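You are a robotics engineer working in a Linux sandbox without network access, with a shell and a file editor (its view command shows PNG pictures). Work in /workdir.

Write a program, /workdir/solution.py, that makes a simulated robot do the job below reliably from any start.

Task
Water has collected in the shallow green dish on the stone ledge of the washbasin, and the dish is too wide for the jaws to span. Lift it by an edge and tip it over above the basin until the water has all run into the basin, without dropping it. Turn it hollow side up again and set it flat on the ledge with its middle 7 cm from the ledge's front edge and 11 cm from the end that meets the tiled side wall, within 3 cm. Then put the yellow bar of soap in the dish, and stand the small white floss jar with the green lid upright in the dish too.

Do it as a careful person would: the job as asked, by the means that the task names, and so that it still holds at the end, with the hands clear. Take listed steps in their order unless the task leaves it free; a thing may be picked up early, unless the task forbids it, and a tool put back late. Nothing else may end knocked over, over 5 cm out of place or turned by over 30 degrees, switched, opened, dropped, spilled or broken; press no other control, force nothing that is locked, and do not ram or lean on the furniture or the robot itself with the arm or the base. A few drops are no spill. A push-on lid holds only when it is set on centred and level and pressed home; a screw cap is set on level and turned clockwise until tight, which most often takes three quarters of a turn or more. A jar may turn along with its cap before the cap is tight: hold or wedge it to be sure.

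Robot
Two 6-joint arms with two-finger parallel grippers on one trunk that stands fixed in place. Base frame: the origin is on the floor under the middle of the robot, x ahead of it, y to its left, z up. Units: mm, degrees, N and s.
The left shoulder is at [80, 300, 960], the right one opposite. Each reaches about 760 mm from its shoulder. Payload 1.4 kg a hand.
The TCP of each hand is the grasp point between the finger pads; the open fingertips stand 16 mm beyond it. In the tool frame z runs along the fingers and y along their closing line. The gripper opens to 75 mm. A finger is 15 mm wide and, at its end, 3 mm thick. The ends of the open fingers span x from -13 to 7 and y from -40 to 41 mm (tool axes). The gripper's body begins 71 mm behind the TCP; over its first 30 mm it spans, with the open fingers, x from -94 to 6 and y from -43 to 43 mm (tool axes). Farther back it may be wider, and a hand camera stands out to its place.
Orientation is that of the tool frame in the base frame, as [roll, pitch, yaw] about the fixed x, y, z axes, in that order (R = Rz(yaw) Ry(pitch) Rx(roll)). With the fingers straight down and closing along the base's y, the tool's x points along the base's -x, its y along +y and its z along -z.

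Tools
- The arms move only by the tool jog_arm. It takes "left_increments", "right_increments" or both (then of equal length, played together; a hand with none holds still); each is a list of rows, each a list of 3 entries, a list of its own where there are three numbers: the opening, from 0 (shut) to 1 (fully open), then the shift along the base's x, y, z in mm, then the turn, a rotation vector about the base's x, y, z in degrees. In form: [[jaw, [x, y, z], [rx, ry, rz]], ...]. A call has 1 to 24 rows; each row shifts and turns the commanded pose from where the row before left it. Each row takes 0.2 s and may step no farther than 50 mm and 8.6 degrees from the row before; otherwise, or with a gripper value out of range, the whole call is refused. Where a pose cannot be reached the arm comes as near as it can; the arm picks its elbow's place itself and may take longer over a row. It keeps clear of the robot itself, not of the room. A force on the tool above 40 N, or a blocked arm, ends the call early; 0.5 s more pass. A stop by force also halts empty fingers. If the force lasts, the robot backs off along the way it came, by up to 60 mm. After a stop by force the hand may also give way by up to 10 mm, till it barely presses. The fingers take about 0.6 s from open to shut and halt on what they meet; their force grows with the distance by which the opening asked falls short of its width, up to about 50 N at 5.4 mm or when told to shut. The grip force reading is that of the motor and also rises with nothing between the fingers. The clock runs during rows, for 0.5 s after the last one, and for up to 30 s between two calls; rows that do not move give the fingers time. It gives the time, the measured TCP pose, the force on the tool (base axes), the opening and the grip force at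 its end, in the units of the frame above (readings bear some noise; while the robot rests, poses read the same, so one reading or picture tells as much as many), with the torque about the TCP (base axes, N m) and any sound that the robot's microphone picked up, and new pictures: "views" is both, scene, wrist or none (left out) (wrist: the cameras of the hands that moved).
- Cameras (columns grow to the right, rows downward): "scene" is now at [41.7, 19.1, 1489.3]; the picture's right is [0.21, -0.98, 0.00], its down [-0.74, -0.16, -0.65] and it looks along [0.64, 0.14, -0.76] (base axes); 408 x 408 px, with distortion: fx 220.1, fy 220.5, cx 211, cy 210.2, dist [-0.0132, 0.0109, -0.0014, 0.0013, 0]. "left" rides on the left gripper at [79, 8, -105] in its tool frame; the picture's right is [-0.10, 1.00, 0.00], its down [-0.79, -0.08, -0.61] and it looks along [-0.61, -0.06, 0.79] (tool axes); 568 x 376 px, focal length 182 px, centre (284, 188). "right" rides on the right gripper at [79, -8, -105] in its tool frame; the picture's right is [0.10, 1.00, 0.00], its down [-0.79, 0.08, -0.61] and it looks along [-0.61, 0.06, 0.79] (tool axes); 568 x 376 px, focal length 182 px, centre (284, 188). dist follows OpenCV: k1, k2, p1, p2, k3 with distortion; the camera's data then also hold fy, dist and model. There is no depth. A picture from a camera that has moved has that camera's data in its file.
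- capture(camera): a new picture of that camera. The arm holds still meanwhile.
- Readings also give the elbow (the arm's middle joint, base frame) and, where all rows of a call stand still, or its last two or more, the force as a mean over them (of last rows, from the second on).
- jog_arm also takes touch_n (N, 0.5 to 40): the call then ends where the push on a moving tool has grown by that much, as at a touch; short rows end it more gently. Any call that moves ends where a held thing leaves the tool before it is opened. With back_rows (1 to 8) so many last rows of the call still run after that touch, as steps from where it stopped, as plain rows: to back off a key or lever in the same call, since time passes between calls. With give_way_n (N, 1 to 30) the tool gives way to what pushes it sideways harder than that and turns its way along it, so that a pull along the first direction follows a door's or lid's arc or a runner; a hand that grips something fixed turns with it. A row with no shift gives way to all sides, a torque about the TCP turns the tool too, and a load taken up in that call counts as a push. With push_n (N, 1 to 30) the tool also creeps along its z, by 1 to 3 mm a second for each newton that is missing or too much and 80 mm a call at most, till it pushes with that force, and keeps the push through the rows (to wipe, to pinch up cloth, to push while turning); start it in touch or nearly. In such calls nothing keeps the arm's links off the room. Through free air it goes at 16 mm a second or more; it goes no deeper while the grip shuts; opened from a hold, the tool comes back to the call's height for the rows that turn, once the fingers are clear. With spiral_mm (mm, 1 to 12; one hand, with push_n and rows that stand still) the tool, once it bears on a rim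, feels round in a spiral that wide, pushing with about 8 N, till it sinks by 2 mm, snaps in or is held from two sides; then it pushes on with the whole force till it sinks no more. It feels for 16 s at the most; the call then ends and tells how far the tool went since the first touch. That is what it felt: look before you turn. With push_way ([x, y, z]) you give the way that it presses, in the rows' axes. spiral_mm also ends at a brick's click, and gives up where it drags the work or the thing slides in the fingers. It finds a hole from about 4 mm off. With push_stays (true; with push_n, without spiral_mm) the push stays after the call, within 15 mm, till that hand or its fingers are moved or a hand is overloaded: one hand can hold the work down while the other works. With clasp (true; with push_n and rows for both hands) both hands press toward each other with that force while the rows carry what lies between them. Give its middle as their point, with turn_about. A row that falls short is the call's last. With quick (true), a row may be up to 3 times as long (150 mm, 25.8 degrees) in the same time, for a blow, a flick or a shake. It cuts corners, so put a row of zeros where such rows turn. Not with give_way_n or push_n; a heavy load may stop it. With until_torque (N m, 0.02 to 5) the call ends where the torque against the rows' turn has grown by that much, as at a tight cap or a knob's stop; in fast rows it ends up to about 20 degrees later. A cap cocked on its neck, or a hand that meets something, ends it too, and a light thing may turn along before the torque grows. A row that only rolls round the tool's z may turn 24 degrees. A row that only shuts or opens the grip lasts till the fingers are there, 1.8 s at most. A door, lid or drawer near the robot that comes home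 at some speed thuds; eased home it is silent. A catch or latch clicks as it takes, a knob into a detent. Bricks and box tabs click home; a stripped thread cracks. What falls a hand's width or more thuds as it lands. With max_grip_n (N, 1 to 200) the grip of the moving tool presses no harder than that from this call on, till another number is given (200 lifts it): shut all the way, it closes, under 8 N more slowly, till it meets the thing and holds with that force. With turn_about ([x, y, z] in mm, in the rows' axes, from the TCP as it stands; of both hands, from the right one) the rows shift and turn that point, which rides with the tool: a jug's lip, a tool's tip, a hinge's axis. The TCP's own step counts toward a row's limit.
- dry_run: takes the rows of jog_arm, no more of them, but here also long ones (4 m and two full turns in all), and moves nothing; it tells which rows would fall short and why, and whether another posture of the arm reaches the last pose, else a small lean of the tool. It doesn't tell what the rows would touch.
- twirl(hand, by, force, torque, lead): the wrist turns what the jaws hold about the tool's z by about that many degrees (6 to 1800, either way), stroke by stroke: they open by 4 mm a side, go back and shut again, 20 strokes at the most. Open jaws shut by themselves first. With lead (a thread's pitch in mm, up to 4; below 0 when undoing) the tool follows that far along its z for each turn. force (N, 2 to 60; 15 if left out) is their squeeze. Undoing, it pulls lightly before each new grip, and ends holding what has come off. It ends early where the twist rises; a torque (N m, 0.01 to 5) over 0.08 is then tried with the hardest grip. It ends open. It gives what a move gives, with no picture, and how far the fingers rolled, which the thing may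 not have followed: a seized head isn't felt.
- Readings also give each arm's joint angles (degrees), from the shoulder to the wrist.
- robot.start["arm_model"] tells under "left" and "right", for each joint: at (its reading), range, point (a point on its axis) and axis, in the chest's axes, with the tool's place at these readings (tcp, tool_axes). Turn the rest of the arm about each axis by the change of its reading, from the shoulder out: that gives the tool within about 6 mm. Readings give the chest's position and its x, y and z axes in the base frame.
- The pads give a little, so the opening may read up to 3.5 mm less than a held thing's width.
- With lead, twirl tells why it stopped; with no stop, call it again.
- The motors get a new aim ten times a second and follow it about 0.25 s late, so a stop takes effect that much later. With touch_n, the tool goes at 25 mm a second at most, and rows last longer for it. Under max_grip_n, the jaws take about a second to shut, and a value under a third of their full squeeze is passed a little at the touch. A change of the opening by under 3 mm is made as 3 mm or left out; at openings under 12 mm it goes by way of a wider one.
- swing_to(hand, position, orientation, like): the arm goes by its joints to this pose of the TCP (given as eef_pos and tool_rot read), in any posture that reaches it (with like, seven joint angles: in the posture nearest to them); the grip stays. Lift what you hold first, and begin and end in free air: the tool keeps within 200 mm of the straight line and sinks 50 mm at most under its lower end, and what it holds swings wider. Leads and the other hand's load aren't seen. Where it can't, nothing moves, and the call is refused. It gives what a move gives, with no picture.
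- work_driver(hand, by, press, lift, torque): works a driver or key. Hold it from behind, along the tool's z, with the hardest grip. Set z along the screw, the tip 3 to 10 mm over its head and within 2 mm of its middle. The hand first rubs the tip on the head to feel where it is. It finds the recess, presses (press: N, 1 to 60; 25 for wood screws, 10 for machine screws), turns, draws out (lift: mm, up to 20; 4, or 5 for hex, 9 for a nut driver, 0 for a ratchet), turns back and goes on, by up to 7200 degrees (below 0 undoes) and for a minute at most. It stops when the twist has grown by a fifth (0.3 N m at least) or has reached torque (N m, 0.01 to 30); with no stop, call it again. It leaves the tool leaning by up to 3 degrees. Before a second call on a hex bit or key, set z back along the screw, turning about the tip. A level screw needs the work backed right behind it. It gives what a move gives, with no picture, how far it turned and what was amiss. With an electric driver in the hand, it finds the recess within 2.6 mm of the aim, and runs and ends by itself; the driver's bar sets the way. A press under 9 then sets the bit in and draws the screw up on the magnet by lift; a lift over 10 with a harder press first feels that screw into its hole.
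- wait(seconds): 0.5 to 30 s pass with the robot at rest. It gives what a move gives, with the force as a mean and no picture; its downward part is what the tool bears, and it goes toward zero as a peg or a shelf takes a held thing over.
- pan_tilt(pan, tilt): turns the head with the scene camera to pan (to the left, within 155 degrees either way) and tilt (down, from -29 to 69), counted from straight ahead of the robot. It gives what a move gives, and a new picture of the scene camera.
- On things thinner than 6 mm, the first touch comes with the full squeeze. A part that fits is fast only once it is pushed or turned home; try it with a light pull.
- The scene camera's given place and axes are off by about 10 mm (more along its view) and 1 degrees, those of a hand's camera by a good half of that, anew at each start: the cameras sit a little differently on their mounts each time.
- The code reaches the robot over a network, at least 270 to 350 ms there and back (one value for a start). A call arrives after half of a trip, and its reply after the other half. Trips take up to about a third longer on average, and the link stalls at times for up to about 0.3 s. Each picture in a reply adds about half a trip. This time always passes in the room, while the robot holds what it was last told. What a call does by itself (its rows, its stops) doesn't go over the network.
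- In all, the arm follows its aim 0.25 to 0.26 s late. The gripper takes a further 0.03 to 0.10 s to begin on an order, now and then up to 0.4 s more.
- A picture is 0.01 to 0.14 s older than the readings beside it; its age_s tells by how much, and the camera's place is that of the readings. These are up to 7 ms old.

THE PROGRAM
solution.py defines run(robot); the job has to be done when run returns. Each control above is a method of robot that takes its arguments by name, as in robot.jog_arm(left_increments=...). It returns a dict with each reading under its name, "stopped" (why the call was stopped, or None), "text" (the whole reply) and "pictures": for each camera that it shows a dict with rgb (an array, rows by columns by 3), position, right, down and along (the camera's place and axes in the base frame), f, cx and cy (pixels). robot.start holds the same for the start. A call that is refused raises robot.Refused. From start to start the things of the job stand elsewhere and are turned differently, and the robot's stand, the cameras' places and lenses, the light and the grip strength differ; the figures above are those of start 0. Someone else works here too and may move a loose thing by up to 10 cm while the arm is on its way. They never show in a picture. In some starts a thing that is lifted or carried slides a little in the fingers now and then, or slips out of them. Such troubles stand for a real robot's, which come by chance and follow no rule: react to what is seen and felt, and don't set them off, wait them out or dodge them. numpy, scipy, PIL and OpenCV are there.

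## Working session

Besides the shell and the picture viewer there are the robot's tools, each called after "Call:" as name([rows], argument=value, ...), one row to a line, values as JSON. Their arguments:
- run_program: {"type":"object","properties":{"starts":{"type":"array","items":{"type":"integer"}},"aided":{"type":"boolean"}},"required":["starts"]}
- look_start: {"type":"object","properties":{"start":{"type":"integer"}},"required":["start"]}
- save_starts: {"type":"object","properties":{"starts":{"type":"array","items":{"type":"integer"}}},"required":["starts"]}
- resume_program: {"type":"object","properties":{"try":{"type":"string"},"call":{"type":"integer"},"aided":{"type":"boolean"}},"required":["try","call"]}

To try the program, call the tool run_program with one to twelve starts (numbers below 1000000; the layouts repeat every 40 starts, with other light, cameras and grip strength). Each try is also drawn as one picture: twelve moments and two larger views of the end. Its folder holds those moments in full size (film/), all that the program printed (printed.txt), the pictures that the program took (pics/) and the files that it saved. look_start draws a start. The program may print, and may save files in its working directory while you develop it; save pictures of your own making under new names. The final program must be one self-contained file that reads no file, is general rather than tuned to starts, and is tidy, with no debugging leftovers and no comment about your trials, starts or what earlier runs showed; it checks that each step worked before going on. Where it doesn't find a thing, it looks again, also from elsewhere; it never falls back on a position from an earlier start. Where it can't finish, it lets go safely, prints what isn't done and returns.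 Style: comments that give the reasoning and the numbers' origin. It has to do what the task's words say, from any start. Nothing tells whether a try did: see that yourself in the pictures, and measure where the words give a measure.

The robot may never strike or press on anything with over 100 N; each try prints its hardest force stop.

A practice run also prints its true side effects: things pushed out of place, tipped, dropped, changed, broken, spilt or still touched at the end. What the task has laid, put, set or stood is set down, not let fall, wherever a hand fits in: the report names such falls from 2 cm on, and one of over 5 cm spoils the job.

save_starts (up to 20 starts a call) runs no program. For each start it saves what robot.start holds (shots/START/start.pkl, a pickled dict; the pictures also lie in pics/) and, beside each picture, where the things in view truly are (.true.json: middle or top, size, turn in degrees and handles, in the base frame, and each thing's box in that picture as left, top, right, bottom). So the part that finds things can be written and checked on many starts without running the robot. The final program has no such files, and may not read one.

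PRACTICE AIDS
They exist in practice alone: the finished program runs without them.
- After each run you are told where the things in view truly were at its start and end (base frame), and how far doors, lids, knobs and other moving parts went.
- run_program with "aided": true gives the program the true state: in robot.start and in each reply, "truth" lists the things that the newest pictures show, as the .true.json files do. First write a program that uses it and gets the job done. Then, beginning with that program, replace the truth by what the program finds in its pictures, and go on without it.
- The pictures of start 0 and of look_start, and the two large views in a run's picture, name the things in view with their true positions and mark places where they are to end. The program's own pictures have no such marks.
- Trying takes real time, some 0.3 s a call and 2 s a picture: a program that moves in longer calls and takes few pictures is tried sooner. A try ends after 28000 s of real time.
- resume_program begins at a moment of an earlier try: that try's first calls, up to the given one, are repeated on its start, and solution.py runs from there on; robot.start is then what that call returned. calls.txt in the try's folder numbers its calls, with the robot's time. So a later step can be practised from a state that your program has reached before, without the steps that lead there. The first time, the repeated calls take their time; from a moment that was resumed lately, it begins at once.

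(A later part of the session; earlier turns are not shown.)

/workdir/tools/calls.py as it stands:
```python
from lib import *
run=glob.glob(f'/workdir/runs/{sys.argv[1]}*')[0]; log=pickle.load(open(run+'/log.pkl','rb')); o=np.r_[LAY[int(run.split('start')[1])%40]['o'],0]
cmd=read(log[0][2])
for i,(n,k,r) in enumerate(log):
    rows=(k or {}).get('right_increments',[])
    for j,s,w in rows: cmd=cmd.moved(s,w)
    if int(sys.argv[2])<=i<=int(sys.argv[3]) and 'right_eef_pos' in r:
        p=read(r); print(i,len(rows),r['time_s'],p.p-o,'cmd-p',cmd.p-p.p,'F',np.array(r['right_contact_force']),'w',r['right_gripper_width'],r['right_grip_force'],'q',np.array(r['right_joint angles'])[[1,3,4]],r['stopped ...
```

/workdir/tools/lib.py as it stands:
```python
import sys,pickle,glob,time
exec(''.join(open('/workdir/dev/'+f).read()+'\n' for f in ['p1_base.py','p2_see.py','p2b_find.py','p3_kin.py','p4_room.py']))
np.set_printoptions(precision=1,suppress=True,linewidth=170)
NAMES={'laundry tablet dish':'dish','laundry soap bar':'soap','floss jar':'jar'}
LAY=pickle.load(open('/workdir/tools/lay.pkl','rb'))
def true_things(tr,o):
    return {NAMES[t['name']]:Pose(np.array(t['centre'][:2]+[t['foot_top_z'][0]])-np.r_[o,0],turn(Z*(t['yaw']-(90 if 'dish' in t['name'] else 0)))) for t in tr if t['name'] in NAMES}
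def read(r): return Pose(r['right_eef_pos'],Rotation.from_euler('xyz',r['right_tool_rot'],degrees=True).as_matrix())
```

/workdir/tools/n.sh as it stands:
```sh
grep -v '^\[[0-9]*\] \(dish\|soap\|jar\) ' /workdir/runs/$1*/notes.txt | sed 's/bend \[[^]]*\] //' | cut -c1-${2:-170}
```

View /workdir/view/a.png

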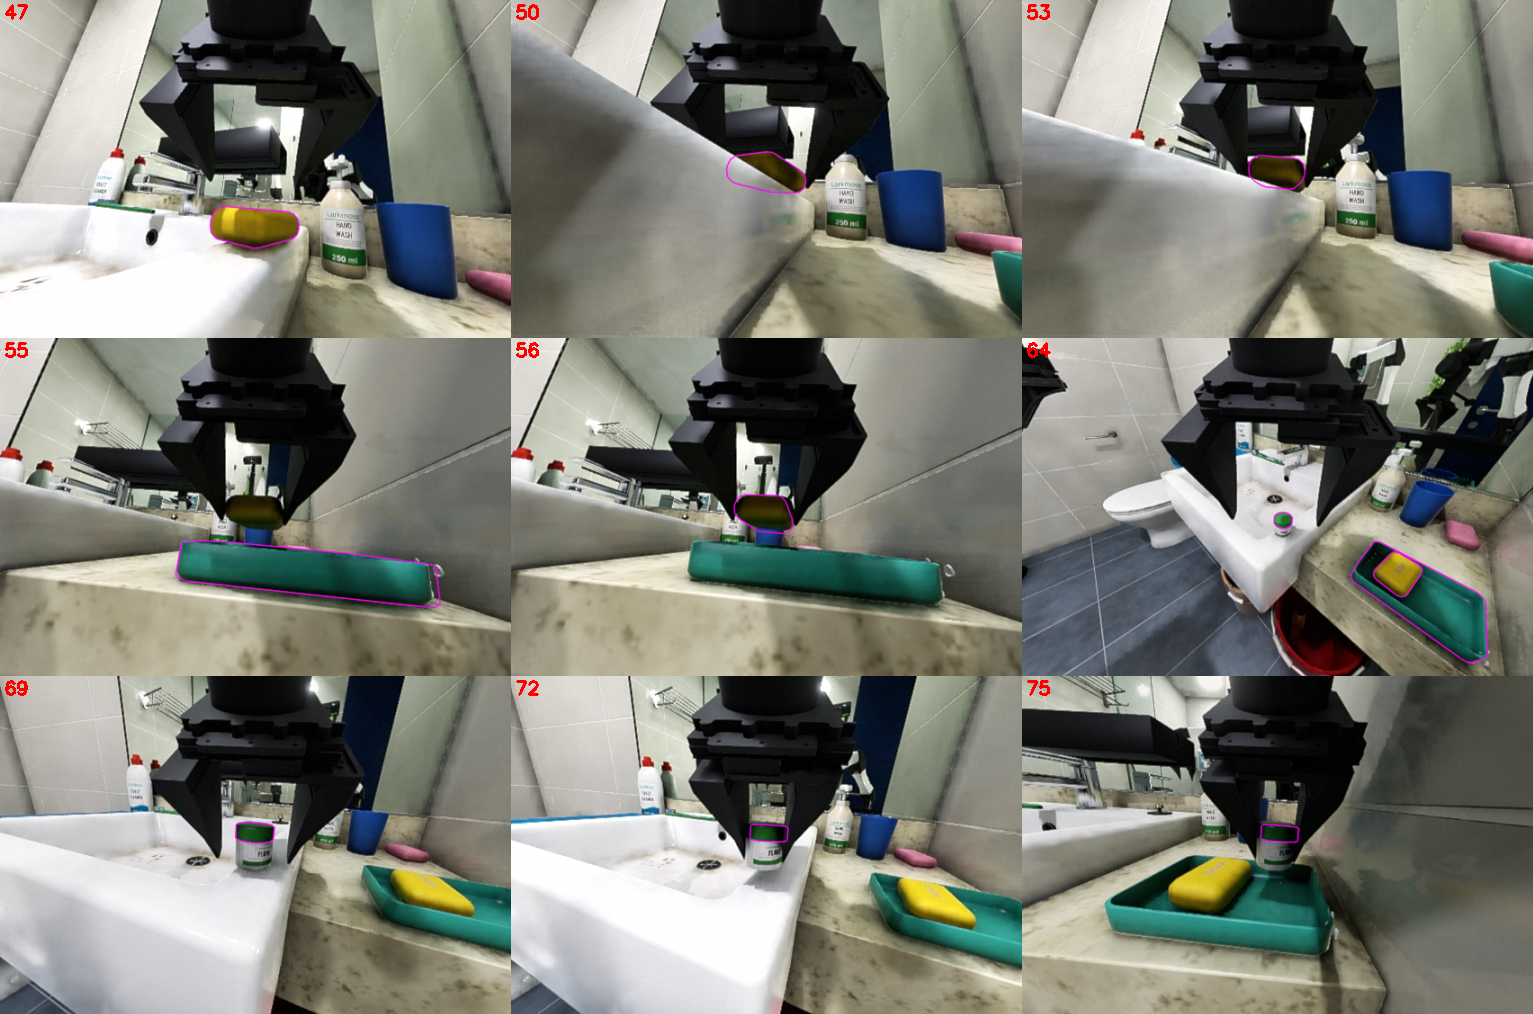

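Call:
run_program(starts=[41,42,43,44,46,47,48,50,52,53,54,56])

```text
start 41: the program ran to its end; ended at 187 s after 95 calls; force stops 0; side effects: none; picture: runs/009_start41/film.png
truly, at the start (base frame, mm): laundry tablet dish middle [722.0, -180.0, 760.0], turned 90.0 degrees; wash basin middle [763.0, 243.0, 615.0], turned 0.0 degrees; vanity ledge top [800.0, -140.0, 748.0], turned 0.0 degrees; laundry soap bar middle [680.0, 25.0, 813.0], turned 0.0 degrees; floss jar middle [560.0, 29.0, 818.0], turned -41.0 degrees
truly, at the end (base frame, mm): laundry tablet dish middle [677.0, -170.0, 760.0], turned 86.0 degrees; wash basin middle [763.0, 243.0, 615.0], turned 0.0 degrees; vanity ledge top [800.0, -140.0, 748.0], turned 0.0 degrees; laundry soap bar middle [679.0, -143.0, 765.0], turned -11.0 degrees; floss jar middle [668.0, -210.0, 770.0], turned -57.0 degrees; hand wash pump middle [904.0, -50.0, 908.0], slid to -0.0 (shut 0.0, open 13.0); rinsing cup middle [911.0, -135.0, 798.0], turned 0.0 degrees; hand wash pump bottle middle [911.0, -50.0, 814.0], turned -90.0 degrees; soap bar middle [911.0, -225.0, 761.0], turned 10.0 degrees; basin plug middle [910.0, 73.0, 810.0], turned 0.0 degrees
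truly, parts that move: hand wash pump slides from 0 (shut) to 13 (open) mm: -0 at the start, -0 to -0 on the way, -0 at the end; basin tap lever turns from 0 (shut) to 28 (open) degrees: -0 at the start, -0 to -0 on the way, -0 at the end

start 42: the program ran to its end; ended at 182 s after 93 calls; force stops 0; side effects: none; picture: runs/009_start42/film.png
truly, at the start (base frame, mm): laundry tablet dish middle [628.0, -103.0, 760.0], turned 90.0 degrees; wash basin middle [713.0, 243.0, 615.0], turned 0.0 degrees; vanity ledge top [750.0, -140.0, 748.0], turned 0.0 degrees; laundry soap bar middle [683.0, 29.0, 813.0], turned -176.0 degrees; floss jar middle [551.0, 34.0, 818.0], turned 46.0 degrees; toothbrush middle [802.0, 365.0, 809.0], turned 92.0 degrees; basin tap lever middle [826.0, 243.0, 898.0], turned to -0.0 degrees (shut 0.0, open 28.0); toothbrush middle [822.0, 385.0, 809.0], turned 86.0 degrees; teal hand towel middle [698.0, 603.0, 766.0], its own corners [[543.0, 515.0, 747.0], [558.0, 515.0, 762.0], [561.0, 489.0, 754.0], [543.0, 521.0, 781.0]], 28% lying open
truly, at the end (base frame, mm): laundry tablet dish middle [633.0, -172.0, 760.0], turned 90.0 degrees; wash basin middle [713.0, 243.0, 615.0], turned 0.0 degrees; vanity ledge top [750.0, -140.0, 748.0], turned 0.0 degrees; laundry soap bar middle [636.0, -141.0, 765.0], turned -179.0 degrees; floss jar middle [637.0, -208.0, 770.0], turned 31.0 degrees; hand wash pump middle [868.0, -50.0, 908.0], slid to -0.0 (shut 0.0, open 13.0); rinsing cup middle [875.0, -135.0, 798.0], turned 0.0 degrees; hand wash pump bottle middle [875.0, -50.0, 814.0], turned -90.0 degrees; soap bar middle [875.0, -225.0, 761.0], turned 10.0 degrees; basin plug middle [860.0, 73.0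, 810.0], turned 0.0 degrees
truly, parts that move: basin tap lever turns from 0 (shut) to 28 (open) degrees: -0 at the start, -0 to -0 on the way, -0 at the end; hand wash pump slides from 0 (shut) to 13 (open) mm: -0 at the start, -0 to -0 on the way, -0 at the end

start 43: the program ran to its end; ended at 158 s after 82 calls; force stops 0; side effects: none; picture: runs/009_start43/film.png
truly, at the start (base frame, mm): laundry tablet dish middle [620.0, -191.0, 760.0], turned 90.0 degrees; wash basin middle [713.0, 243.0, 615.0], turned 0.0 degrees; vanity ledge top [750.0, -140.0, 748.0], turned 0.0 degrees; laundry soap bar middle [630.0, 25.0, 813.0], turned 0.0 degrees; floss jar middle [512.0, 29.0, 818.0], turned 106.0 degrees; toothbrush middle [802.0, 365.0, 809.0], turned 92.0 degrees; basin tap lever middle [826.0, 243.0, 898.0], turned to -0.0 degrees (shut 0.0, open 28.0); toothbrush middle [822.0, 385.0, 809.0], turned 86.0 degrees; teal hand towel middle [698.0, 603.0, 766.0], its own corners [[543.0, 515.0, 747.0], [558.0, 515.0, 762.0], [561.0, 489.0, 754.0], [543.0, 521.0, 781.0]], 28% lying open
truly, at the end (base frame, mm): laundry tablet dish middle [632.0, -172.0, 760.0], turned 90.0 degrees; wash basin middle [713.0, 243.0, 615.0], turned 0.0 degrees; vanity ledge top [750.0, -140.0, 748.0], turned 0.0 degrees; laundry soap bar middle [632.0, -142.0, 765.0], turned -4.0 degrees; floss jar middle [633.0, -207.0, 770.0], turned 90.0 degrees; hand wash pump middle [868.0, -70.0, 908.0], slid to -0.0 (shut 0.0, open 13.0); rinsing cup middle [875.0, -155.0, 798.0], turned 0.0 degrees; hand wash pump bottle middle [875.0, -70.0, 814.0], turned -90.0 degrees; soap bar middle [875.0, -245.0, 761.0], turned 9.0 degrees; basin plug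 middle [860.0, 73.0, 810.0], turned 0.0 degrees
truly, parts that move: basin tap lever turns from 0 (shut) to 28 (open) degrees: -0 at the start, -0 to -0 on the way, -0 at the end; hand wash pump slides from 0 (shut) to 13 (open) mm: -0 at the start, -0 to -0 on the way, -0 at the end

start 44: the program ran to its end; ended at 162 s after 82 calls; force stops 0; side effects: none; picture: runs/009_start44/film.png
truly, at the start (base frame, mm): laundry tablet dish middle [673.0, -86.0, 760.0], turned 90.0 degrees; wash basin middle [713.0, 293.0, 615.0], turned 0.0 degrees; vanity ledge top [750.0, -90.0, 748.0], turned 0.0 degrees; laundry soap bar middle [630.0, 75.0, 813.0], turned 0.0 degrees; floss jar middle [555.0, 86.0, 818.0], turned -64.0 degrees; basin tap lever middle [826.0, 293.0, 898.0], turned to -0.0 degrees (shut 0.0, open 28.0); toothbrush middle [802.0, 415.0, 809.0], turned 92.0 degrees
truly, at the end (base frame, mm): laundry tablet dish middle [634.0, -118.0, 760.0], turned 90.0 degrees; wash basin middle [713.0, 293.0, 615.0], turned 0.0 degrees; vanity ledge top [750.0, -90.0, 748.0], turned 0.0 degrees; laundry soap bar middle [633.0, -88.0, 765.0], turned -4.0 degrees; floss jar middle [630.0, -156.0, 770.0], turned -79.0 degrees; hand wash pump middle [854.0, 0.0, 908.0], slid to -0.0 (shut 0.0, open 13.0); rinsing cup middle [861.0, -85.0, 798.0], turned 0.0 degrees; hand wash pump bottle middle [861.0, 0.0, 814.0], turned -90.0 degrees; soap bar middle [861.0, -175.0, 761.0], turned 10.0 degrees; basin plug middle [860.0, 123.0, 810.0], turned 0.0 degrees
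truly, parts that move: basin tap lever turns from 0 (shut) to 28 (open) degrees: -0 at the start, -0 to -0 on the way, -0 at the end; hand wash pump slides from 0 (shut) to 13 (open) mm: -0 at the start, -0 to -0 on the way, -0 at the end

start 46: the program ran to its end; ended at 138 s after 68 calls; force stops 0; side effects: none; picture: runs/009_start46/film.png
truly, at the start (base frame, mm): laundry tablet dish middle [673.0, -68.0, 760.0], turned 90.0 degrees; wash basin middle [713.0, 293.0, 615.0], turned 0.0 degrees; vanity ledge top [750.0, -90.0, 748.0], turned 0.0 degrees; laundry soap bar middle [601.0, 74.0, 813.0], turned -6.0 degrees; floss jar middle [488.0, 126.0, 818.0], turned -90.0 degrees; basin tap lever middle [826.0, 293.0, 898.0], turned to -0.0 degrees (shut 0.0, open 28.0); toothbrush middle [802.0, 415.0, 809.0], turned 92.0 degrees
truly, at the end (base frame, mm): laundry tablet dish middle [633.0, -120.0, 760.0], turned 90.0 degrees; wash basin middle [713.0, 293.0, 615.0], turned 0.0 degrees; vanity ledge top [750.0, -90.0, 748.0], turned 0.0 degrees; laundry soap bar middle [676.0, 154.0, 727.0], turned -43.0 degrees; floss jar middle [488.0, 126.0, 818.0], turned -90.0 degrees; hand wash pump middle [882.0, 0.0, 908.0], slid to -0.0 (shut 0.0, open 13.0); basin plug middle [860.0, 123.0, 810.0], turned 0.0 degrees
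truly, parts that move: basin tap lever turns from 0 (shut) to 28 (open) degrees: -0 at the start, -0 to -0 on the way, -0 at the end; hand wash pump slides from 0 (shut) to 13 (open) mm: -0 at the start, -0 to -0 on the way, -0 at the end
Traceback (most recent call last):
  File "solution.py", line 1195, in run
    try: _run(Recorder(robot))
         ~~~~^^^^^^^^^^^^^^^^^
  File "solution.py", line 1157, in run
    job.put_in("soap")
    ~~~~~~~~~~^^^^^^^^
  File "solution.py", line 1139, in put_in
    raise Setback(f"the {name} can't be reached")
<run_path>.Setback: the soap can't be reached

start 47: the program ran to its end; ended at 202 s after 103 calls; force stops 0; side effects: none; picture: runs/009_start47/film.png
truly, at the start (base frame, mm): laundry tablet dish middle [719.0, -152.0, 760.0], turned 90.0 degrees; wash basin middle [713.0, 193.0, 615.0], turned 0.0 degrees; vanity ledge top [750.0, -190.0, 748.0], turned 0.0 degrees; laundry soap bar middle [630.0, -25.0, 813.0], turned 0.0 degrees; floss jar middle [491.0, -19.0, 818.0], turned 156.0 degrees; teal hand towel middle [698.0, 553.0, 766.0], its own corners [[543.0, 465.0, 747.0], [558.0, 465.0, 762.0], [561.0, 439.0, 754.0], [543.0, 471.0, 781.0]], 28% lying open; toothbrush middle [802.0, 315.0, 809.0], turned 92.0 degrees; toothbrush middle [822.0, 335.0, 809.0], turned 86.0 degrees; basin tap lever middle [826.0, 193.0, 898.0], turned to -0.0 degrees (shut 0.0, open 28.0)
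truly, at the end (base frame, mm): laundry tablet dish middle [634.0, -222.0, 760.0], turned 90.0 degrees; wash basin middle [713.0, 193.0, 615.0], turned 0.0 degrees; vanity ledge top [750.0, -190.0, 748.0], turned 0.0 degrees; laundry soap bar middle [633.0, -191.0, 765.0], turned -1.0 degrees; floss jar middle [635.0, -259.0, 770.0], turned 141.0 degrees; hand wash pump middle [868.0, -121.0, 908.0], slid to -0.0 (shut 0.0, open 13.0); rinsing cup middle [875.0, -206.0, 798.0], turned 0.0 degrees; hand wash pump bottle middle [875.0, -121.0, 814.0], turned -90.0 degrees; soap bar middle [876.0, -294.0, 761.0], turned 7.0 degrees; basin plug middle [860.0, 23.0, 810.0], turned 0.0 degrees
truly, parts that move: basin tap lever turns from 0 (shut) to 28 (open) degrees: -0 at the start, -0 to -0 on the way, -0 at the end; hand wash pump slides from 0 (shut) to 13 (open) mm: -0 at the start, -0 to -0 on the way, -0 at the end

start 48: the program ran to its end; ended at 161 s after 83 calls; force stops 0; side effects: none; picture: runs/009_start48/film.png
truly, at the start (base frame, mm): laundry tablet dish middle [676.0, -141.0, 760.0], turned 90.0 degrees; wash basin middle [713.0, 293.0, 615.0], turned 0.0 degrees; vanity ledge top [750.0, -90.0, 748.0], turned 0.0 degrees; laundry soap bar middle [630.0, 75.0, 813.0], turned 0.0 degrees; floss jar middle [517.0, 69.0, 818.0], turned 31.0 degrees; basin tap lever middle [826.0, 293.0, 898.0], turned to -0.0 degrees (shut 0.0, open 28.0); toothbrush middle [802.0, 415.0, 809.0], turned 92.0 degrees
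truly, at the end (base frame, mm): laundry tablet dish middle [634.0, -117.0, 760.0], turned 90.0 degrees; wash basin middle [713.0, 293.0, 615.0], turned 0.0 degrees; vanity ledge top [750.0, -90.0, 748.0], turned 0.0 degrees; laundry soap bar middle [633.0, -85.0, 765.0], turned -1.0 degrees; floss jar middle [636.0, -150.0, 770.0], turned 16.0 degrees; hand wash pump middle [868.0, 0.0, 908.0], slid to -0.0 (shut 0.0, open 13.0); rinsing cup middle [875.0, -85.0, 798.0], turned 0.0 degrees; hand wash pump bottle middle [875.0, 0.0, 814.0], turned -90.0 degrees; soap bar middle [875.0, -175.0, 761.0], turned 10.0 degrees; basin plug middle [860.0, 123.0, 810.0], turned 0.0 degrees
truly, parts that move: basin tap lever turns from 0 (shut) to 28 (open) degrees: -0 at the start, -0 to -0 on the way, -0 at the end; hand wash pump slides from 0 (shut) to 13 (open) mm: -0 at the start, -0 to -0 on the way, -0 at the end

start 50: the program ran to its end; ended at 168 s after 84 calls; force stops 0; side effects: none; picture: runs/009_start50/film.png
truly, at the start (base frame, mm): laundry tablet dish middle [724.0, -223.0, 760.0], turned 90.0 degrees; wash basin middle [713.0, 193.0, 615.0], turned 0.0 degrees; vanity ledge top [750.0, -190.0, 748.0], turned 0.0 degrees; laundry soap bar middle [630.0, -25.0, 813.0], turned 0.0 degrees; floss jar middle [507.0, -32.0, 818.0], turned 90.0 degrees; teal hand towel middle [698.0, 553.0, 766.0], its own corners [[543.0, 465.0, 747.0], [558.0, 465.0, 762.0], [561.0, 439.0, 754.0], [543.0, 471.0, 781.0]], 28% lying open; toothbrush middle [802.0, 315.0, 809.0], turned 92.0 degrees; toothbrush middle [822.0, 335.0, 809.0], turned 86.0 degrees; basin tap lever middle [826.0, 193.0, 898.0], turned to -0.0 degrees (shut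 0.0, open 28.0)
truly, at the end (base frame, mm): laundry tablet dish middle [633.0, -221.0, 760.0], turned 89.0 degrees; wash basin middle [713.0, 193.0, 615.0], turned 0.0 degrees; vanity ledge top [750.0, -190.0, 748.0], turned 0.0 degrees; laundry soap bar middle [632.0, -192.0, 765.0], turned -1.0 degrees; floss jar middle [608.0, -263.0, 770.0], turned 75.0 degrees; hand wash pump middle [868.0, -100.0, 908.0], slid to -0.0 (shut 0.0, open 13.0); rinsing cup middle [875.0, -185.0, 798.0], turned 0.0 degrees; hand wash pump bottle middle [875.0, -100.0, 814.0], turned -90.0 degrees; soap bar middle [875.0, -275.0, 761.0], turned 10.0 degrees; basin plug middle [860.0, 23.0, 810.0], turned 0.0 degrees
truly, parts that move: basin tap lever turns from 0 (shut) to 28 (open) degrees: -0 at the start, -0 to -0 on the way, -0 at the end; hand wash pump slides from 0 (shut) to 13 (open) mm: -0 at the start, -0 to -0 on the way, -0 at the end

start 52: the program ran to its end; ended at 168 s after 83 calls; force stops 0; side effects: none; picture: runs/009_start52/film.png
truly, at the start (base frame, mm): laundry tablet dish middle [709.0, -180.0, 760.0], turned 90.0 degrees; wash basin middle [713.0, 243.0, 615.0], turned 0.0 degrees; vanity ledge top [750.0, -140.0, 748.0], turned 0.0 degrees; laundry soap bar middle [630.0, 25.0, 813.0], turned 0.0 degrees; floss jar middle [506.0, 34.0, 818.0], turned 172.0 degrees; toothbrush middle [802.0, 365.0, 809.0], turned 92.0 degrees; basin tap lever middle [826.0, 243.0, 898.0], turned to -0.0 degrees (shut 0.0, open 28.0); toothbrush middle [822.0, 385.0, 809.0], turned 86.0 degrees; teal hand towel middle [698.0, 603.0, 766.0], its own corners [[543.0, 515.0, 747.0], [558.0, 515.0, 762.0], [561.0, 489.0, 754.0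], [543.0, 521.0, 781.0]], 28% lying open
truly, at the end (base frame, mm): laundry tablet dish middle [637.0, -168.0, 760.0], turned 90.0 degrees; wash basin middle [713.0, 243.0, 615.0], turned 0.0 degrees; vanity ledge top [750.0, -140.0, 748.0], turned 0.0 degrees; laundry soap bar middle [637.0, -139.0, 765.0], turned -2.0 degrees; floss jar middle [640.0, -203.0, 770.0], turned 157.0 degrees; hand wash pump middle [868.0, -65.0, 908.0], slid to -0.0 (shut 0.0, open 13.0); rinsing cup middle [875.0, -150.0, 798.0], turned 0.0 degrees; hand wash pump bottle middle [875.0, -65.0, 814.0], turned -90.0 degrees; soap bar middle [875.0, -240.0, 761.0], turned 10.0 degrees; basin plug middle [860.0, 73.0, 810.0], turned 0.0 degrees
truly, parts that move: basin tap lever turns from 0 (shut) to 28 (open) degrees: -0 at the start, -0 to -0 on the way, -0 at the end; hand wash pump slides from 0 (shut) to 13 (open) mm: -0 at the start, -0 to -0 on the way, -0 at the end

start 53: the program ran to its end; ended at 170 s after 87 calls; force stops 0; side effects: none; picture: runs/009_start53/film.png
truly, at the start (base frame, mm): laundry tablet dish middle [731.0, -162.0, 760.0], turned 90.0 degrees; wash basin middle [713.0, 243.0, 615.0], turned 0.0 degrees; vanity ledge top [750.0, -140.0, 748.0], turned 0.0 degrees; laundry soap bar middle [630.0, 25.0, 813.0], turned 0.0 degrees; floss jar middle [474.0, 97.0, 818.0], turned 172.0 degrees; toothbrush middle [802.0, 365.0, 809.0], turned 92.0 degrees; basin tap lever middle [826.0, 243.0, 898.0], turned to -0.0 degrees (shut 0.0, open 28.0); toothbrush middle [822.0, 385.0, 809.0], turned 86.0 degrees; teal hand towel middle [698.0, 603.0, 766.0], its own corners [[543.0, 515.0, 747.0], [558.0, 515.0, 762.0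], [561.0, 489.0, 754.0], [543.0, 521.0, 781.0]], 28% lying open
truly, at the end (base frame, mm): laundry tablet dish middle [638.0, -173.0, 760.0], turned 89.0 degrees; wash basin middle [713.0, 243.0, 615.0], turned 0.0 degrees; vanity ledge top [750.0, -140.0, 748.0], turned 0.0 degrees; laundry soap bar middle [641.0, -140.0, 765.0], turned 0.0 degrees; floss jar middle [613.0, -210.0, 770.0], turned 157.0 degrees; hand wash pump middle [868.0, -50.0, 908.0], slid to -0.0 (shut 0.0, open 13.0); rinsing cup middle [875.0, -135.0, 798.0], turned 0.0 degrees; hand wash pump bottle middle [875.0, -50.0, 814.0], turned -90.0 degrees; soap bar middle [875.0, -225.0, 761.0], turned 10.0 degrees; basin plug middle [860.0, 73.0, 810.0], turned 0.0 degrees
truly, parts that move: basin tap lever turns from 0 (shut) to 28 (open) degrees: -0 at the start, -0 to -0 on the way, -0 at the end; hand wash pump slides from 0 (shut) to 13 (open) mm: -0 at the start, -0 to -0 on the way, -0 at the end

start 54: the program ran to its end; ended at 174 s after 88 calls; force stops 0; side effects: none; picture: runs/009_start54/film.png
truly, at the start (base frame, mm): laundry tablet dish middle [694.0, -104.0, 760.0], turned 90.0 degrees; wash basin middle [713.0, 293.0, 615.0], turned 0.0 degrees; vanity ledge top [750.0, -90.0, 748.0], turned 0.0 degrees; laundry soap bar middle [630.0, 75.0, 813.0], turned 0.0 degrees; floss jar middle [487.0, 130.0, 818.0], turned 171.0 degrees; basin tap lever middle [826.0, 293.0, 898.0], turned to -0.0 degrees (shut 0.0, open 28.0); toothbrush middle [802.0, 415.0, 809.0], turned 92.0 degrees
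truly, at the end (base frame, mm): laundry tablet dish middle [626.0, -119.0, 760.0], turned 88.0 degrees; wash basin middle [713.0, 293.0, 615.0], turned 0.0 degrees; vanity ledge top [750.0, -90.0, 748.0], turned 0.0 degrees; laundry soap bar middle [627.0, -89.0, 765.0], turned -3.0 degrees; floss jar middle [623.0, -152.0, 770.0], turned 156.0 degrees; hand wash pump middle [885.0, 0.0, 908.0], slid to -0.0 (shut 0.0, open 13.0); rinsing cup middle [892.0, -85.0, 798.0], turned 0.0 degrees; hand wash pump bottle middle [892.0, 0.0, 814.0], turned -90.0 degrees; soap bar middle [892.0, -175.0, 761.0], turned 10.0 degrees; basin plug middle [860.0, 123.0, 810.0], turned 0.0 degrees
truly, parts that move: basin tap lever turns from 0 (shut) to 28 (open) degrees: -0 at the start, -0 to -0 on the way, -0 at the end; hand wash pump slides from 0 (shut) to 13 (open) mm: -0 at the start, -0 to -0 on the way, -0 at the end

start 56: the program ran to its end; ended at 160 s after 83 calls; force stops 0; side effects: none; picture: runs/009_start56/film.png
truly, at the start (base frame, mm): laundry tablet dish middle [704.0, -128.0, 760.0], turned 90.0 degrees; wash basin middle [713.0, 243.0, 615.0], turned 0.0 degrees; vanity ledge top [750.0, -140.0, 748.0], turned 0.0 degrees; laundry soap bar middle [668.0, 28.0, 813.0], turned 6.0 degrees; floss jar middle [473.0, 119.0, 818.0], turned -1.0 degrees; toothbrush middle [802.0, 365.0, 809.0], turned 92.0 degrees; basin tap lever middle [826.0, 243.0, 898.0], turned to -0.0 degrees (shut 0.0, open 28.0); toothbrush middle [822.0, 385.0, 809.0], turned 86.0 degrees; teal hand towel middle [698.0, 603.0, 766.0], its own corners [[543.0, 515.0, 747.0], [558.0, 515.0, 762.0], [561.0, 489.0, 754.0], [543.0, 521.0, 781.0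]], 28% lying open
truly, at the end (base frame, mm): laundry tablet dish middle [634.0, -173.0, 760.0], turned 90.0 degrees; wash basin middle [713.0, 243.0, 615.0], turned 0.0 degrees; vanity ledge top [750.0, -140.0, 748.0], turned 0.0 degrees; laundry soap bar middle [635.0, -144.0, 765.0], turned -4.0 degrees; floss jar middle [632.0, -208.0, 770.0], turned -15.0 degrees; hand wash pump middle [868.0, -70.0, 908.0], slid to -0.0 (shut 0.0, open 13.0); rinsing cup middle [875.0, -155.0, 798.0], turned 0.0 degrees; hand wash pump bottle middle [875.0, -70.0, 814.0], turned -90.0 degrees; soap bar middle [875.0, -245.0, 761.0], turned 9.0 degrees; basin plug middle [860.0, 73.0, 810.0], turned 0.0 degrees
truly, parts that move: basin tap lever turns from 0 (shut) to 28 (open) degrees: -0 at the start, -0 to -0 on the way, -0 at the end; hand wash pump slides from 0 (shut) to 13 (open) mm: -0 at the start, -0 to -0 on the way, -0 at the end
```

```bash
cd /workdir/tools; sh n.sh 009_start46 200 | tail -n 32; python calls.py 009_start46 44 70 | cut -c1-170; grep -h STOPPED ../runs/00[89]*/notes.txt; python mont.py 009_start46 right 3 0.9 $(seq 44 70)
```

```text
[39] hold dish [ 0.9 -1.   0.2] [-0.   0.1  0. ] 0.88 2.40
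[39] pour 65 24 [879.  868.8 858.9 843.5 818.  805.  805.  805. ]
[39] travel None 15 17.58
[42] hold dish [ 0.9 -0.4  0.3] [ 0. -0.  0.] 0.83 2.40
[42] pour 65 24 [879.  868.8 858.9 843.5 818.  805.  805.  805. ]
[50] hold dish [ 0.6 -1.   0.9] [-0.2  0.2 -0.1] 0.79 2.20
[50] tipped 112.96
[53] hold dish [ 0.9 -0.3  0.4] [-0. -0.  0.] 0.81 2.20
[53] travel None 15 21.92
[56] hold dish [ 2.1 -0.2  0.2] [-0.1  0.   0.2] 0.90 2.20
[60] down [ 3.4  1.2 -0.4]
[62] travel None 15 41.86
[64] room [1. 0. 0.] 0.47
[64] look [-28.3 153.3 906.8] {dish: ([ 74.5 110.6 747.8] -0.12 0.95), jar: ([-72.  354.6 801.6] 0.02 0.64)}
[64] travel None 15 81.50
[66] room [15.  8.  0.] 0.25
[66] look [-32.7 268.6 922. ] {dish: ([ 75.7 112.2 746.9] 0.26 0.56), jar: ([-72.4 358.2 801.1] 0.01 1.00)}
[66] travel None 15 81.38
[68] room [-1.  1.  0.] 0.58
[68] look [-113.6  246.7  936. ] {dish: ([ 73.6 111.6 747.8] 0.37 0.95), soap: ([168.6 448.8 665.5] -0.04 0.52), jar: ([-72.5 357.5 800.5] 0.01 1.00)}
[68] choose soap None
Traceback (most recent call last):
  File "solution.py", line 1195, in run
    try: _run(Recorder(robot))
         ~~~~^^^^^^^^^^^^^^^^^
  File "solution.py", line 1157, in run
    job.put_in("soap")
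    ~~~~~~~~~~^^^^^^^^
  File "solution.py", line 1139, in put_in
    raise Setback(f"the {name} can't be reached")
<run_path>.Setback: the soap can't be reached

44 18 81.9 [-105.4  475.9  915.6] cmd-p [ 6.2  1.7 19.2] F [ 2.1  2.  -1.3] w 2.3 55.4 q [63.6 43.1 14.9]  
45 13 85.4 [-72.2 486.8 935.2] cmd-p [ 4.7 -0.5 -3.3] F [-0.9  0.7  1.4] w 2.3 54.6 q [62.  52.5 -7.2]  
46 13 88.8 [-36.1 485.8 928.4] cmd-p [ 1.4 -0.1  2.1] F [-2.6 -2.   0.5] w 2.2 54.6 q [ 64.9  59.8 -29.5]  
47 15 92.7 [ 12.8 450.9 946.9] cmd-p [ 2.  -2.2 -0.1] F [ 2.7  3.2 -0.8] w 2.2 54.3 q [ 69.   63.8 -50.3]  
48 15 96.5 [ 53.6 384.5 942.4] cmd-p [ 2.  -3.2 22.6] F [ 4.2  3.6 -5.5] w 2.2 54.7 q [ 74.5  65.5 -62.5]  
49 0 100.3 [ 53.7 384.4 942.5] cmd-p [ 1.9 -3.1 22.5] F [ 0.4  1.8 -2.6] w 2.2 54.6 q [ 74.5  65.5 -62.5]  
51 18 105.3 [-43.8 487.3 933.3] cmd-p [-1.3  3.5 24.5] F [ 1.4  0.4 -3.8] w 2.2 53.9 q [ 63.8  59.3 -26.5]  
52 18 109.8 [-139.7  442.5  874.5] cmd-p [ 1.1  2.3 10.9] F [-0.7 -1.2 -1.4] w 2.2 54.6 q [65.1 35.9 41.3]  
54 23 115.8 [ 64.8 182.7 876.5] cmd-p [ 3.4 -1.8 -0.7] F [-3.3 -2.3 -0.4] w 2.2 54.2 q [59.5 46.7 34. ]  
55 8 118.3 [ 65.5 183.  798.5] cmd-p [ 0.9 -3.4 -3.1] F [4.4 3.  0.8] w 2.2 54.5 q [64.6 54.6 21.4]  
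57 4 120.5 [ 64.9 182.8 778.3] cmd-p [ 0.4 -3.8 -6.2] F [0.8 0.9 1. ] w 2.2 54.5 q [66.  56.7 17.5]  
58 3 121.9 [ 65.7 182.6 765.3] cmd-p [-0.2 -4.4 -5.1] F [0.  0.1 1.3] w 2.2 54.1 q [67.6 56.7 15.9]  
59 3 123.4 [ 66.3 182.8 762.9] cmd-p [-0.8 -4.6 -7.7] F [-0.7  0.2  0.8] w 2.2 54.4 q [68.  56.7 15.4]  
60 3 124.8 [ 68.6 183.2 761.5] cmd-p [ -3.1  -5.  -11.3] F [-0.2  1.2  2.5] w 2.2 54.1 q [68.1 57.2 13.9]  
61 3 126.5 [ 68.8 182.8 760.5] cmd-p [ -3.3  -4.6 -10.3] F [0.4 0.9 1.5] w 25.2 0.0 q [68.1 57.6 13.4]  
62 7 128.7 [ 68.5 181.6 803.8] cmd-p [ 3.9  0.4 11.3] F [-1.1  0.  -2.6] w 25.2 0.1 q [63.2 57.1 18.6]  
63 8 131.1 [-24.7 146.1 902.9] cmd-p [ 0.1 -3.   7.7] F [ 0.   0.3 -1.5] w 74.5 0.0 q [46.9 57.2 52.5]  
65 8 134.6 [-26.3 260.8 918.2] cmd-p [ 0.4  2.1 -6.1] F [4.  2.1 1.8] w 74.5 0.1 q [56.5 38.3 53.5]  
67 7 137.7 [-107.7  239.4  935.1] cmd-p [-1.2  0.5  6.8] F [ 2.4  3.1 -0.2] w 74.5 0.1 q [52.3 38.6 72.9]  Traceback (most recent call last):
  File "/workdir/tools/mont.py", line 14, in <module>
    p=log[i][2].get('pictures',{}).get(cam)
      ~~~^^^
IndexError: list index out of range
```

View /workdir/view/a.png

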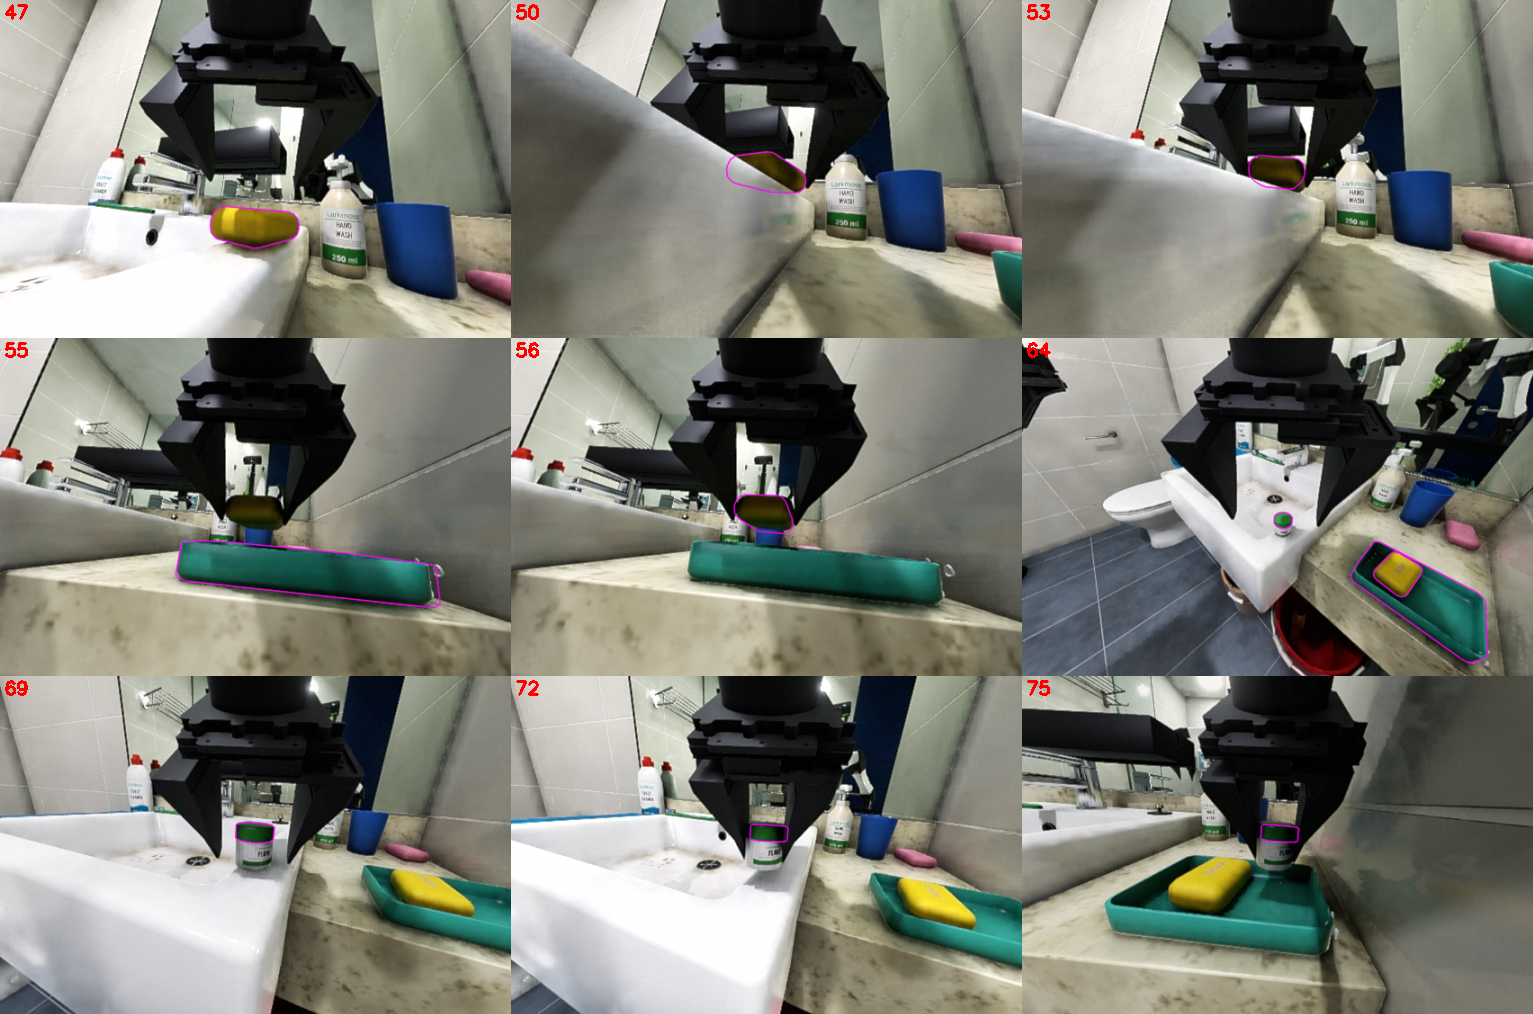

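```bash
cd /workdir/tools; sh n.sh 009_start46 200 | head -n 42; python mont.py 009_start46 right 4 0.62 $(seq 5 68)
```

```text
[7] mount [-7.8 -0.2  8.8] 0.12
[7] room (([ 7. 55.  0.] 0.69) ([ 9. 51.  0.] 0.71) ([11. 48.  0.] 0.49))
[7] room [-3.  0.  0.] 0.68
[7] look [-70.9 113.6 924.8] {dish: ([112.3 162.3 748.2] 0.13 0.99), soap: ([ 39.1 303.4 800.7] -5.05 1.00), jar: ([-71.3 356.6 799. ] 0.00 1.00)}
[7] room [ 2. -5.  0.] 0.54
[7] look [-72.  116.4 924.7] {dish: ([112.4 160.1 748.7] -0.02 0.95), soap: ([ 41.5 302.3 799.9] -5.35 0.97), jar: ([-70.8 354.5 799.5] 0.03 1.00)}
[7] travel None 15 51.45
[9] room [1. 0. 0.] 0.49
[9] look [-29.8 150.9 905.2] {dish: ([112.3 163.7 748.4] 0.34 0.91), soap: ([ 40.1 305.7 799.6] -5.69 0.98), jar: ([-73.1 356.1 800.1] 0.03 0.62)}
[9] choose dish None
[9] choose dish (1.91 [-34.5 -10.   25.7] 48.00 -0.00 (42.03 28.30 6.71))
[9] travel None 15 37.38
[11] look [ 74.6 155.6 817.1] {dish: ([114.2 162.1 747.7] -0.13 0.94), soap: ([ 45.3 307.3 799.3] -5.94 0.56)}
[13] off [ 5.4 -1.9  1.2] -4.80
[14] look [ 77.2 150.7 769. ] {dish: ([113.5 163.8 747.8] -0.33 0.76)}
[14] miss [-1.8 -3.3 -4.5]
[16] drag 4 [ 75.  163.7 748. ] [ 1.  -0.8  4.4]
[17] travel None 15 40.64
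[19] room [0. 1. 0.] 0.49
[19] look [-28.3 149.3 904.5] {dish: ([ 78.7 165.  747.9] 0.56 0.92), soap: ([ 39.6 306.1 800.3] -5.73 0.98)}
[19] choose dish None
[19] choose dish (4.40 [  0.  -62.   26.9] 36.00 -0.00 (20.56 31.32 8.24))
[19] travel None 15 34.32
[21] look [ 79.  103.3 815.6] {dish: ([ 83.4 164.  748. ] 0.27 0.79)}
[23] off [-0.8 -0.5 -1.7] 1.83
[24] look [ 83.3 101.8 776.6] {dish: ([ 82.5 164.2 748.1] 0.22 0.86)}
[24] miss [ 0.6 -0.4  1.6]
[26] drag 9 [ 78.7 135.  748. ] [-2.   5.9 -1.4]
[27] travel None 10.72 13.58
[29] room [-1.  1.  0.] 0.47
[29] look [-28.  150.9 907.4] {dish: ([ 77.3 143.8 748. ] 0.07 0.96), soap: ([ 39.8 305.6 800.3] -5.66 0.98), jar: ([-73.1 356.8 800.6] 0.01 0.51)}
[29] choose dish (13.58 [-10.   78.5  21.3] 47.00 -0.00 (17.50 16.08 3.70))
[29] travel None 7.72 8.72
[31] look [ 65.7 221.4 813.5] {dish: ([ 79.4 145.8 747.9] 0.09 0.98), soap: ([ 43.3 308.7 800.1] -5.87 0.89)}
[33] off [ 2.2 -0.7  0.6] -2.02
[34] look [ 68.  223.6 767.1] {dish: ([ 78.  146.1 747.9] 0.62 0.82)}
[34] miss [ 0.8 -0.9 -2.2]
[35] grip 2.40
[37] hold dish [ 1.4 -0.8  0.4] [ 0.1  0.2 -0. ] 0.85 2.30
[39] hold dish [ 0.9 -1.   0.2] [-0.   0.1  0. ] 0.88 2.40
[39] pour 65 24 [879.  868.8 858.9 843.5 818.  805.  805.  805. ]
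[39] travel None 15 17.58
```

View /workdir/view/a.png

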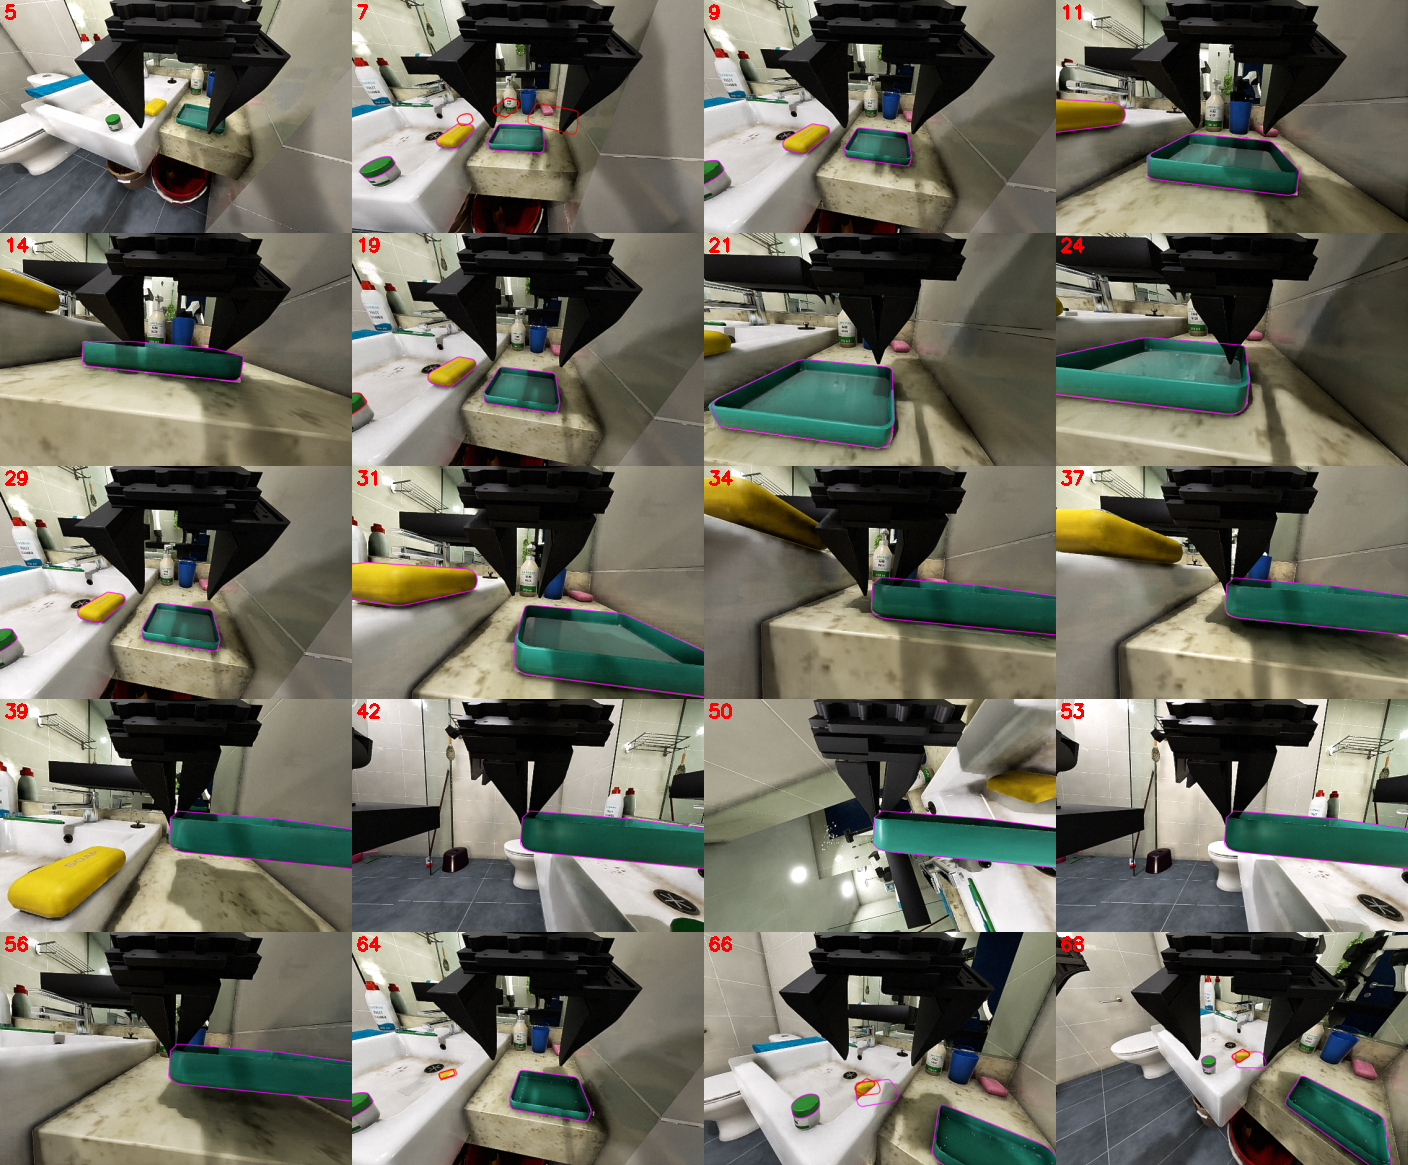

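```bash
cd /workdir/runs/009_start46; ls . film pics | head -70; cat calls.txt | sed -n 48,58p | cut -c1-200; cat /workdir/tools/lib.py
```

```text
.:
calls.txt
draw.pkl
film
film.png
log.pkl
notes.txt
pics
printed.txt
solution.py

film:
00_0s.png
01_13s.png
02_25s.png
03_33s.png
04_46s.png
05_58s.png
06_73s.png
07_89s.png
08_105s.png
09_116s.png
10_129s.png
11_138s.png

pics:
000_left.json
000_left.png
000_right.json
000_right.png
000_scene.json
000_scene.png
003_right.json
003_right.png
006_right.json
006_right.png
008_right.json
008_right.png
011_right.json
011_right.png
013_right.json
013_right.png
017_right.json
017_right.png
023_right.json
023_right.png
026_right.json
026_right.png
029_right.json
029_right.png
036_right.json
036_right.png
038_right.json
038_right.png
042_right.json
042_right.png
046_right.json
046_right.png
048_right.json
048_right.png
052_right.json
052_right.png
064_right.json
064_right.png
068_right.json
068_right.png
072_right.json
072_right.png
082_right.json
082_right.png
48 96.5 s jog_arm
49 100.3 s wait
50 100.6 s capture
51 105.3 s jog_arm
52 109.8 s jog_arm
53 110.1 s capture
54 115.8 s jog_arm
55 118.3 s jog_arm
56 118.7 s capture
57 120.5 s jog_arm
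58 121.9 s jog_arm
import sys,pickle,glob,time
exec(''.join(open('/workdir/dev/'+f).read()+'\n' for f in ['p1_base.py','p2_see.py','p2b_find.py','p3_kin.py','p4_room.py']))
np.set_printoptions(precision=1,suppress=True,linewidth=170)
NAMES={'laundry tablet dish':'dish','laundry soap bar':'soap','floss jar':'jar'}
LAY=pickle.load(open('/workdir/tools/lay.pkl','rb'))
def true_things(tr,o):
    return {NAMES[t['name']]:Pose(np.array(t['centre'][:2]+[t['foot_top_z'][0]])-np.r_[o,0],turn(Z*(t['yaw']-(90 if 'dish' in t['name'] else 0)))) for t in tr if t['name'] in NAMES}
def read(r): return Pose(r['right_eef_pos'],Rotation.from_euler('xyz',r['right_tool_rot'],degrees=True).as_matrix())
```

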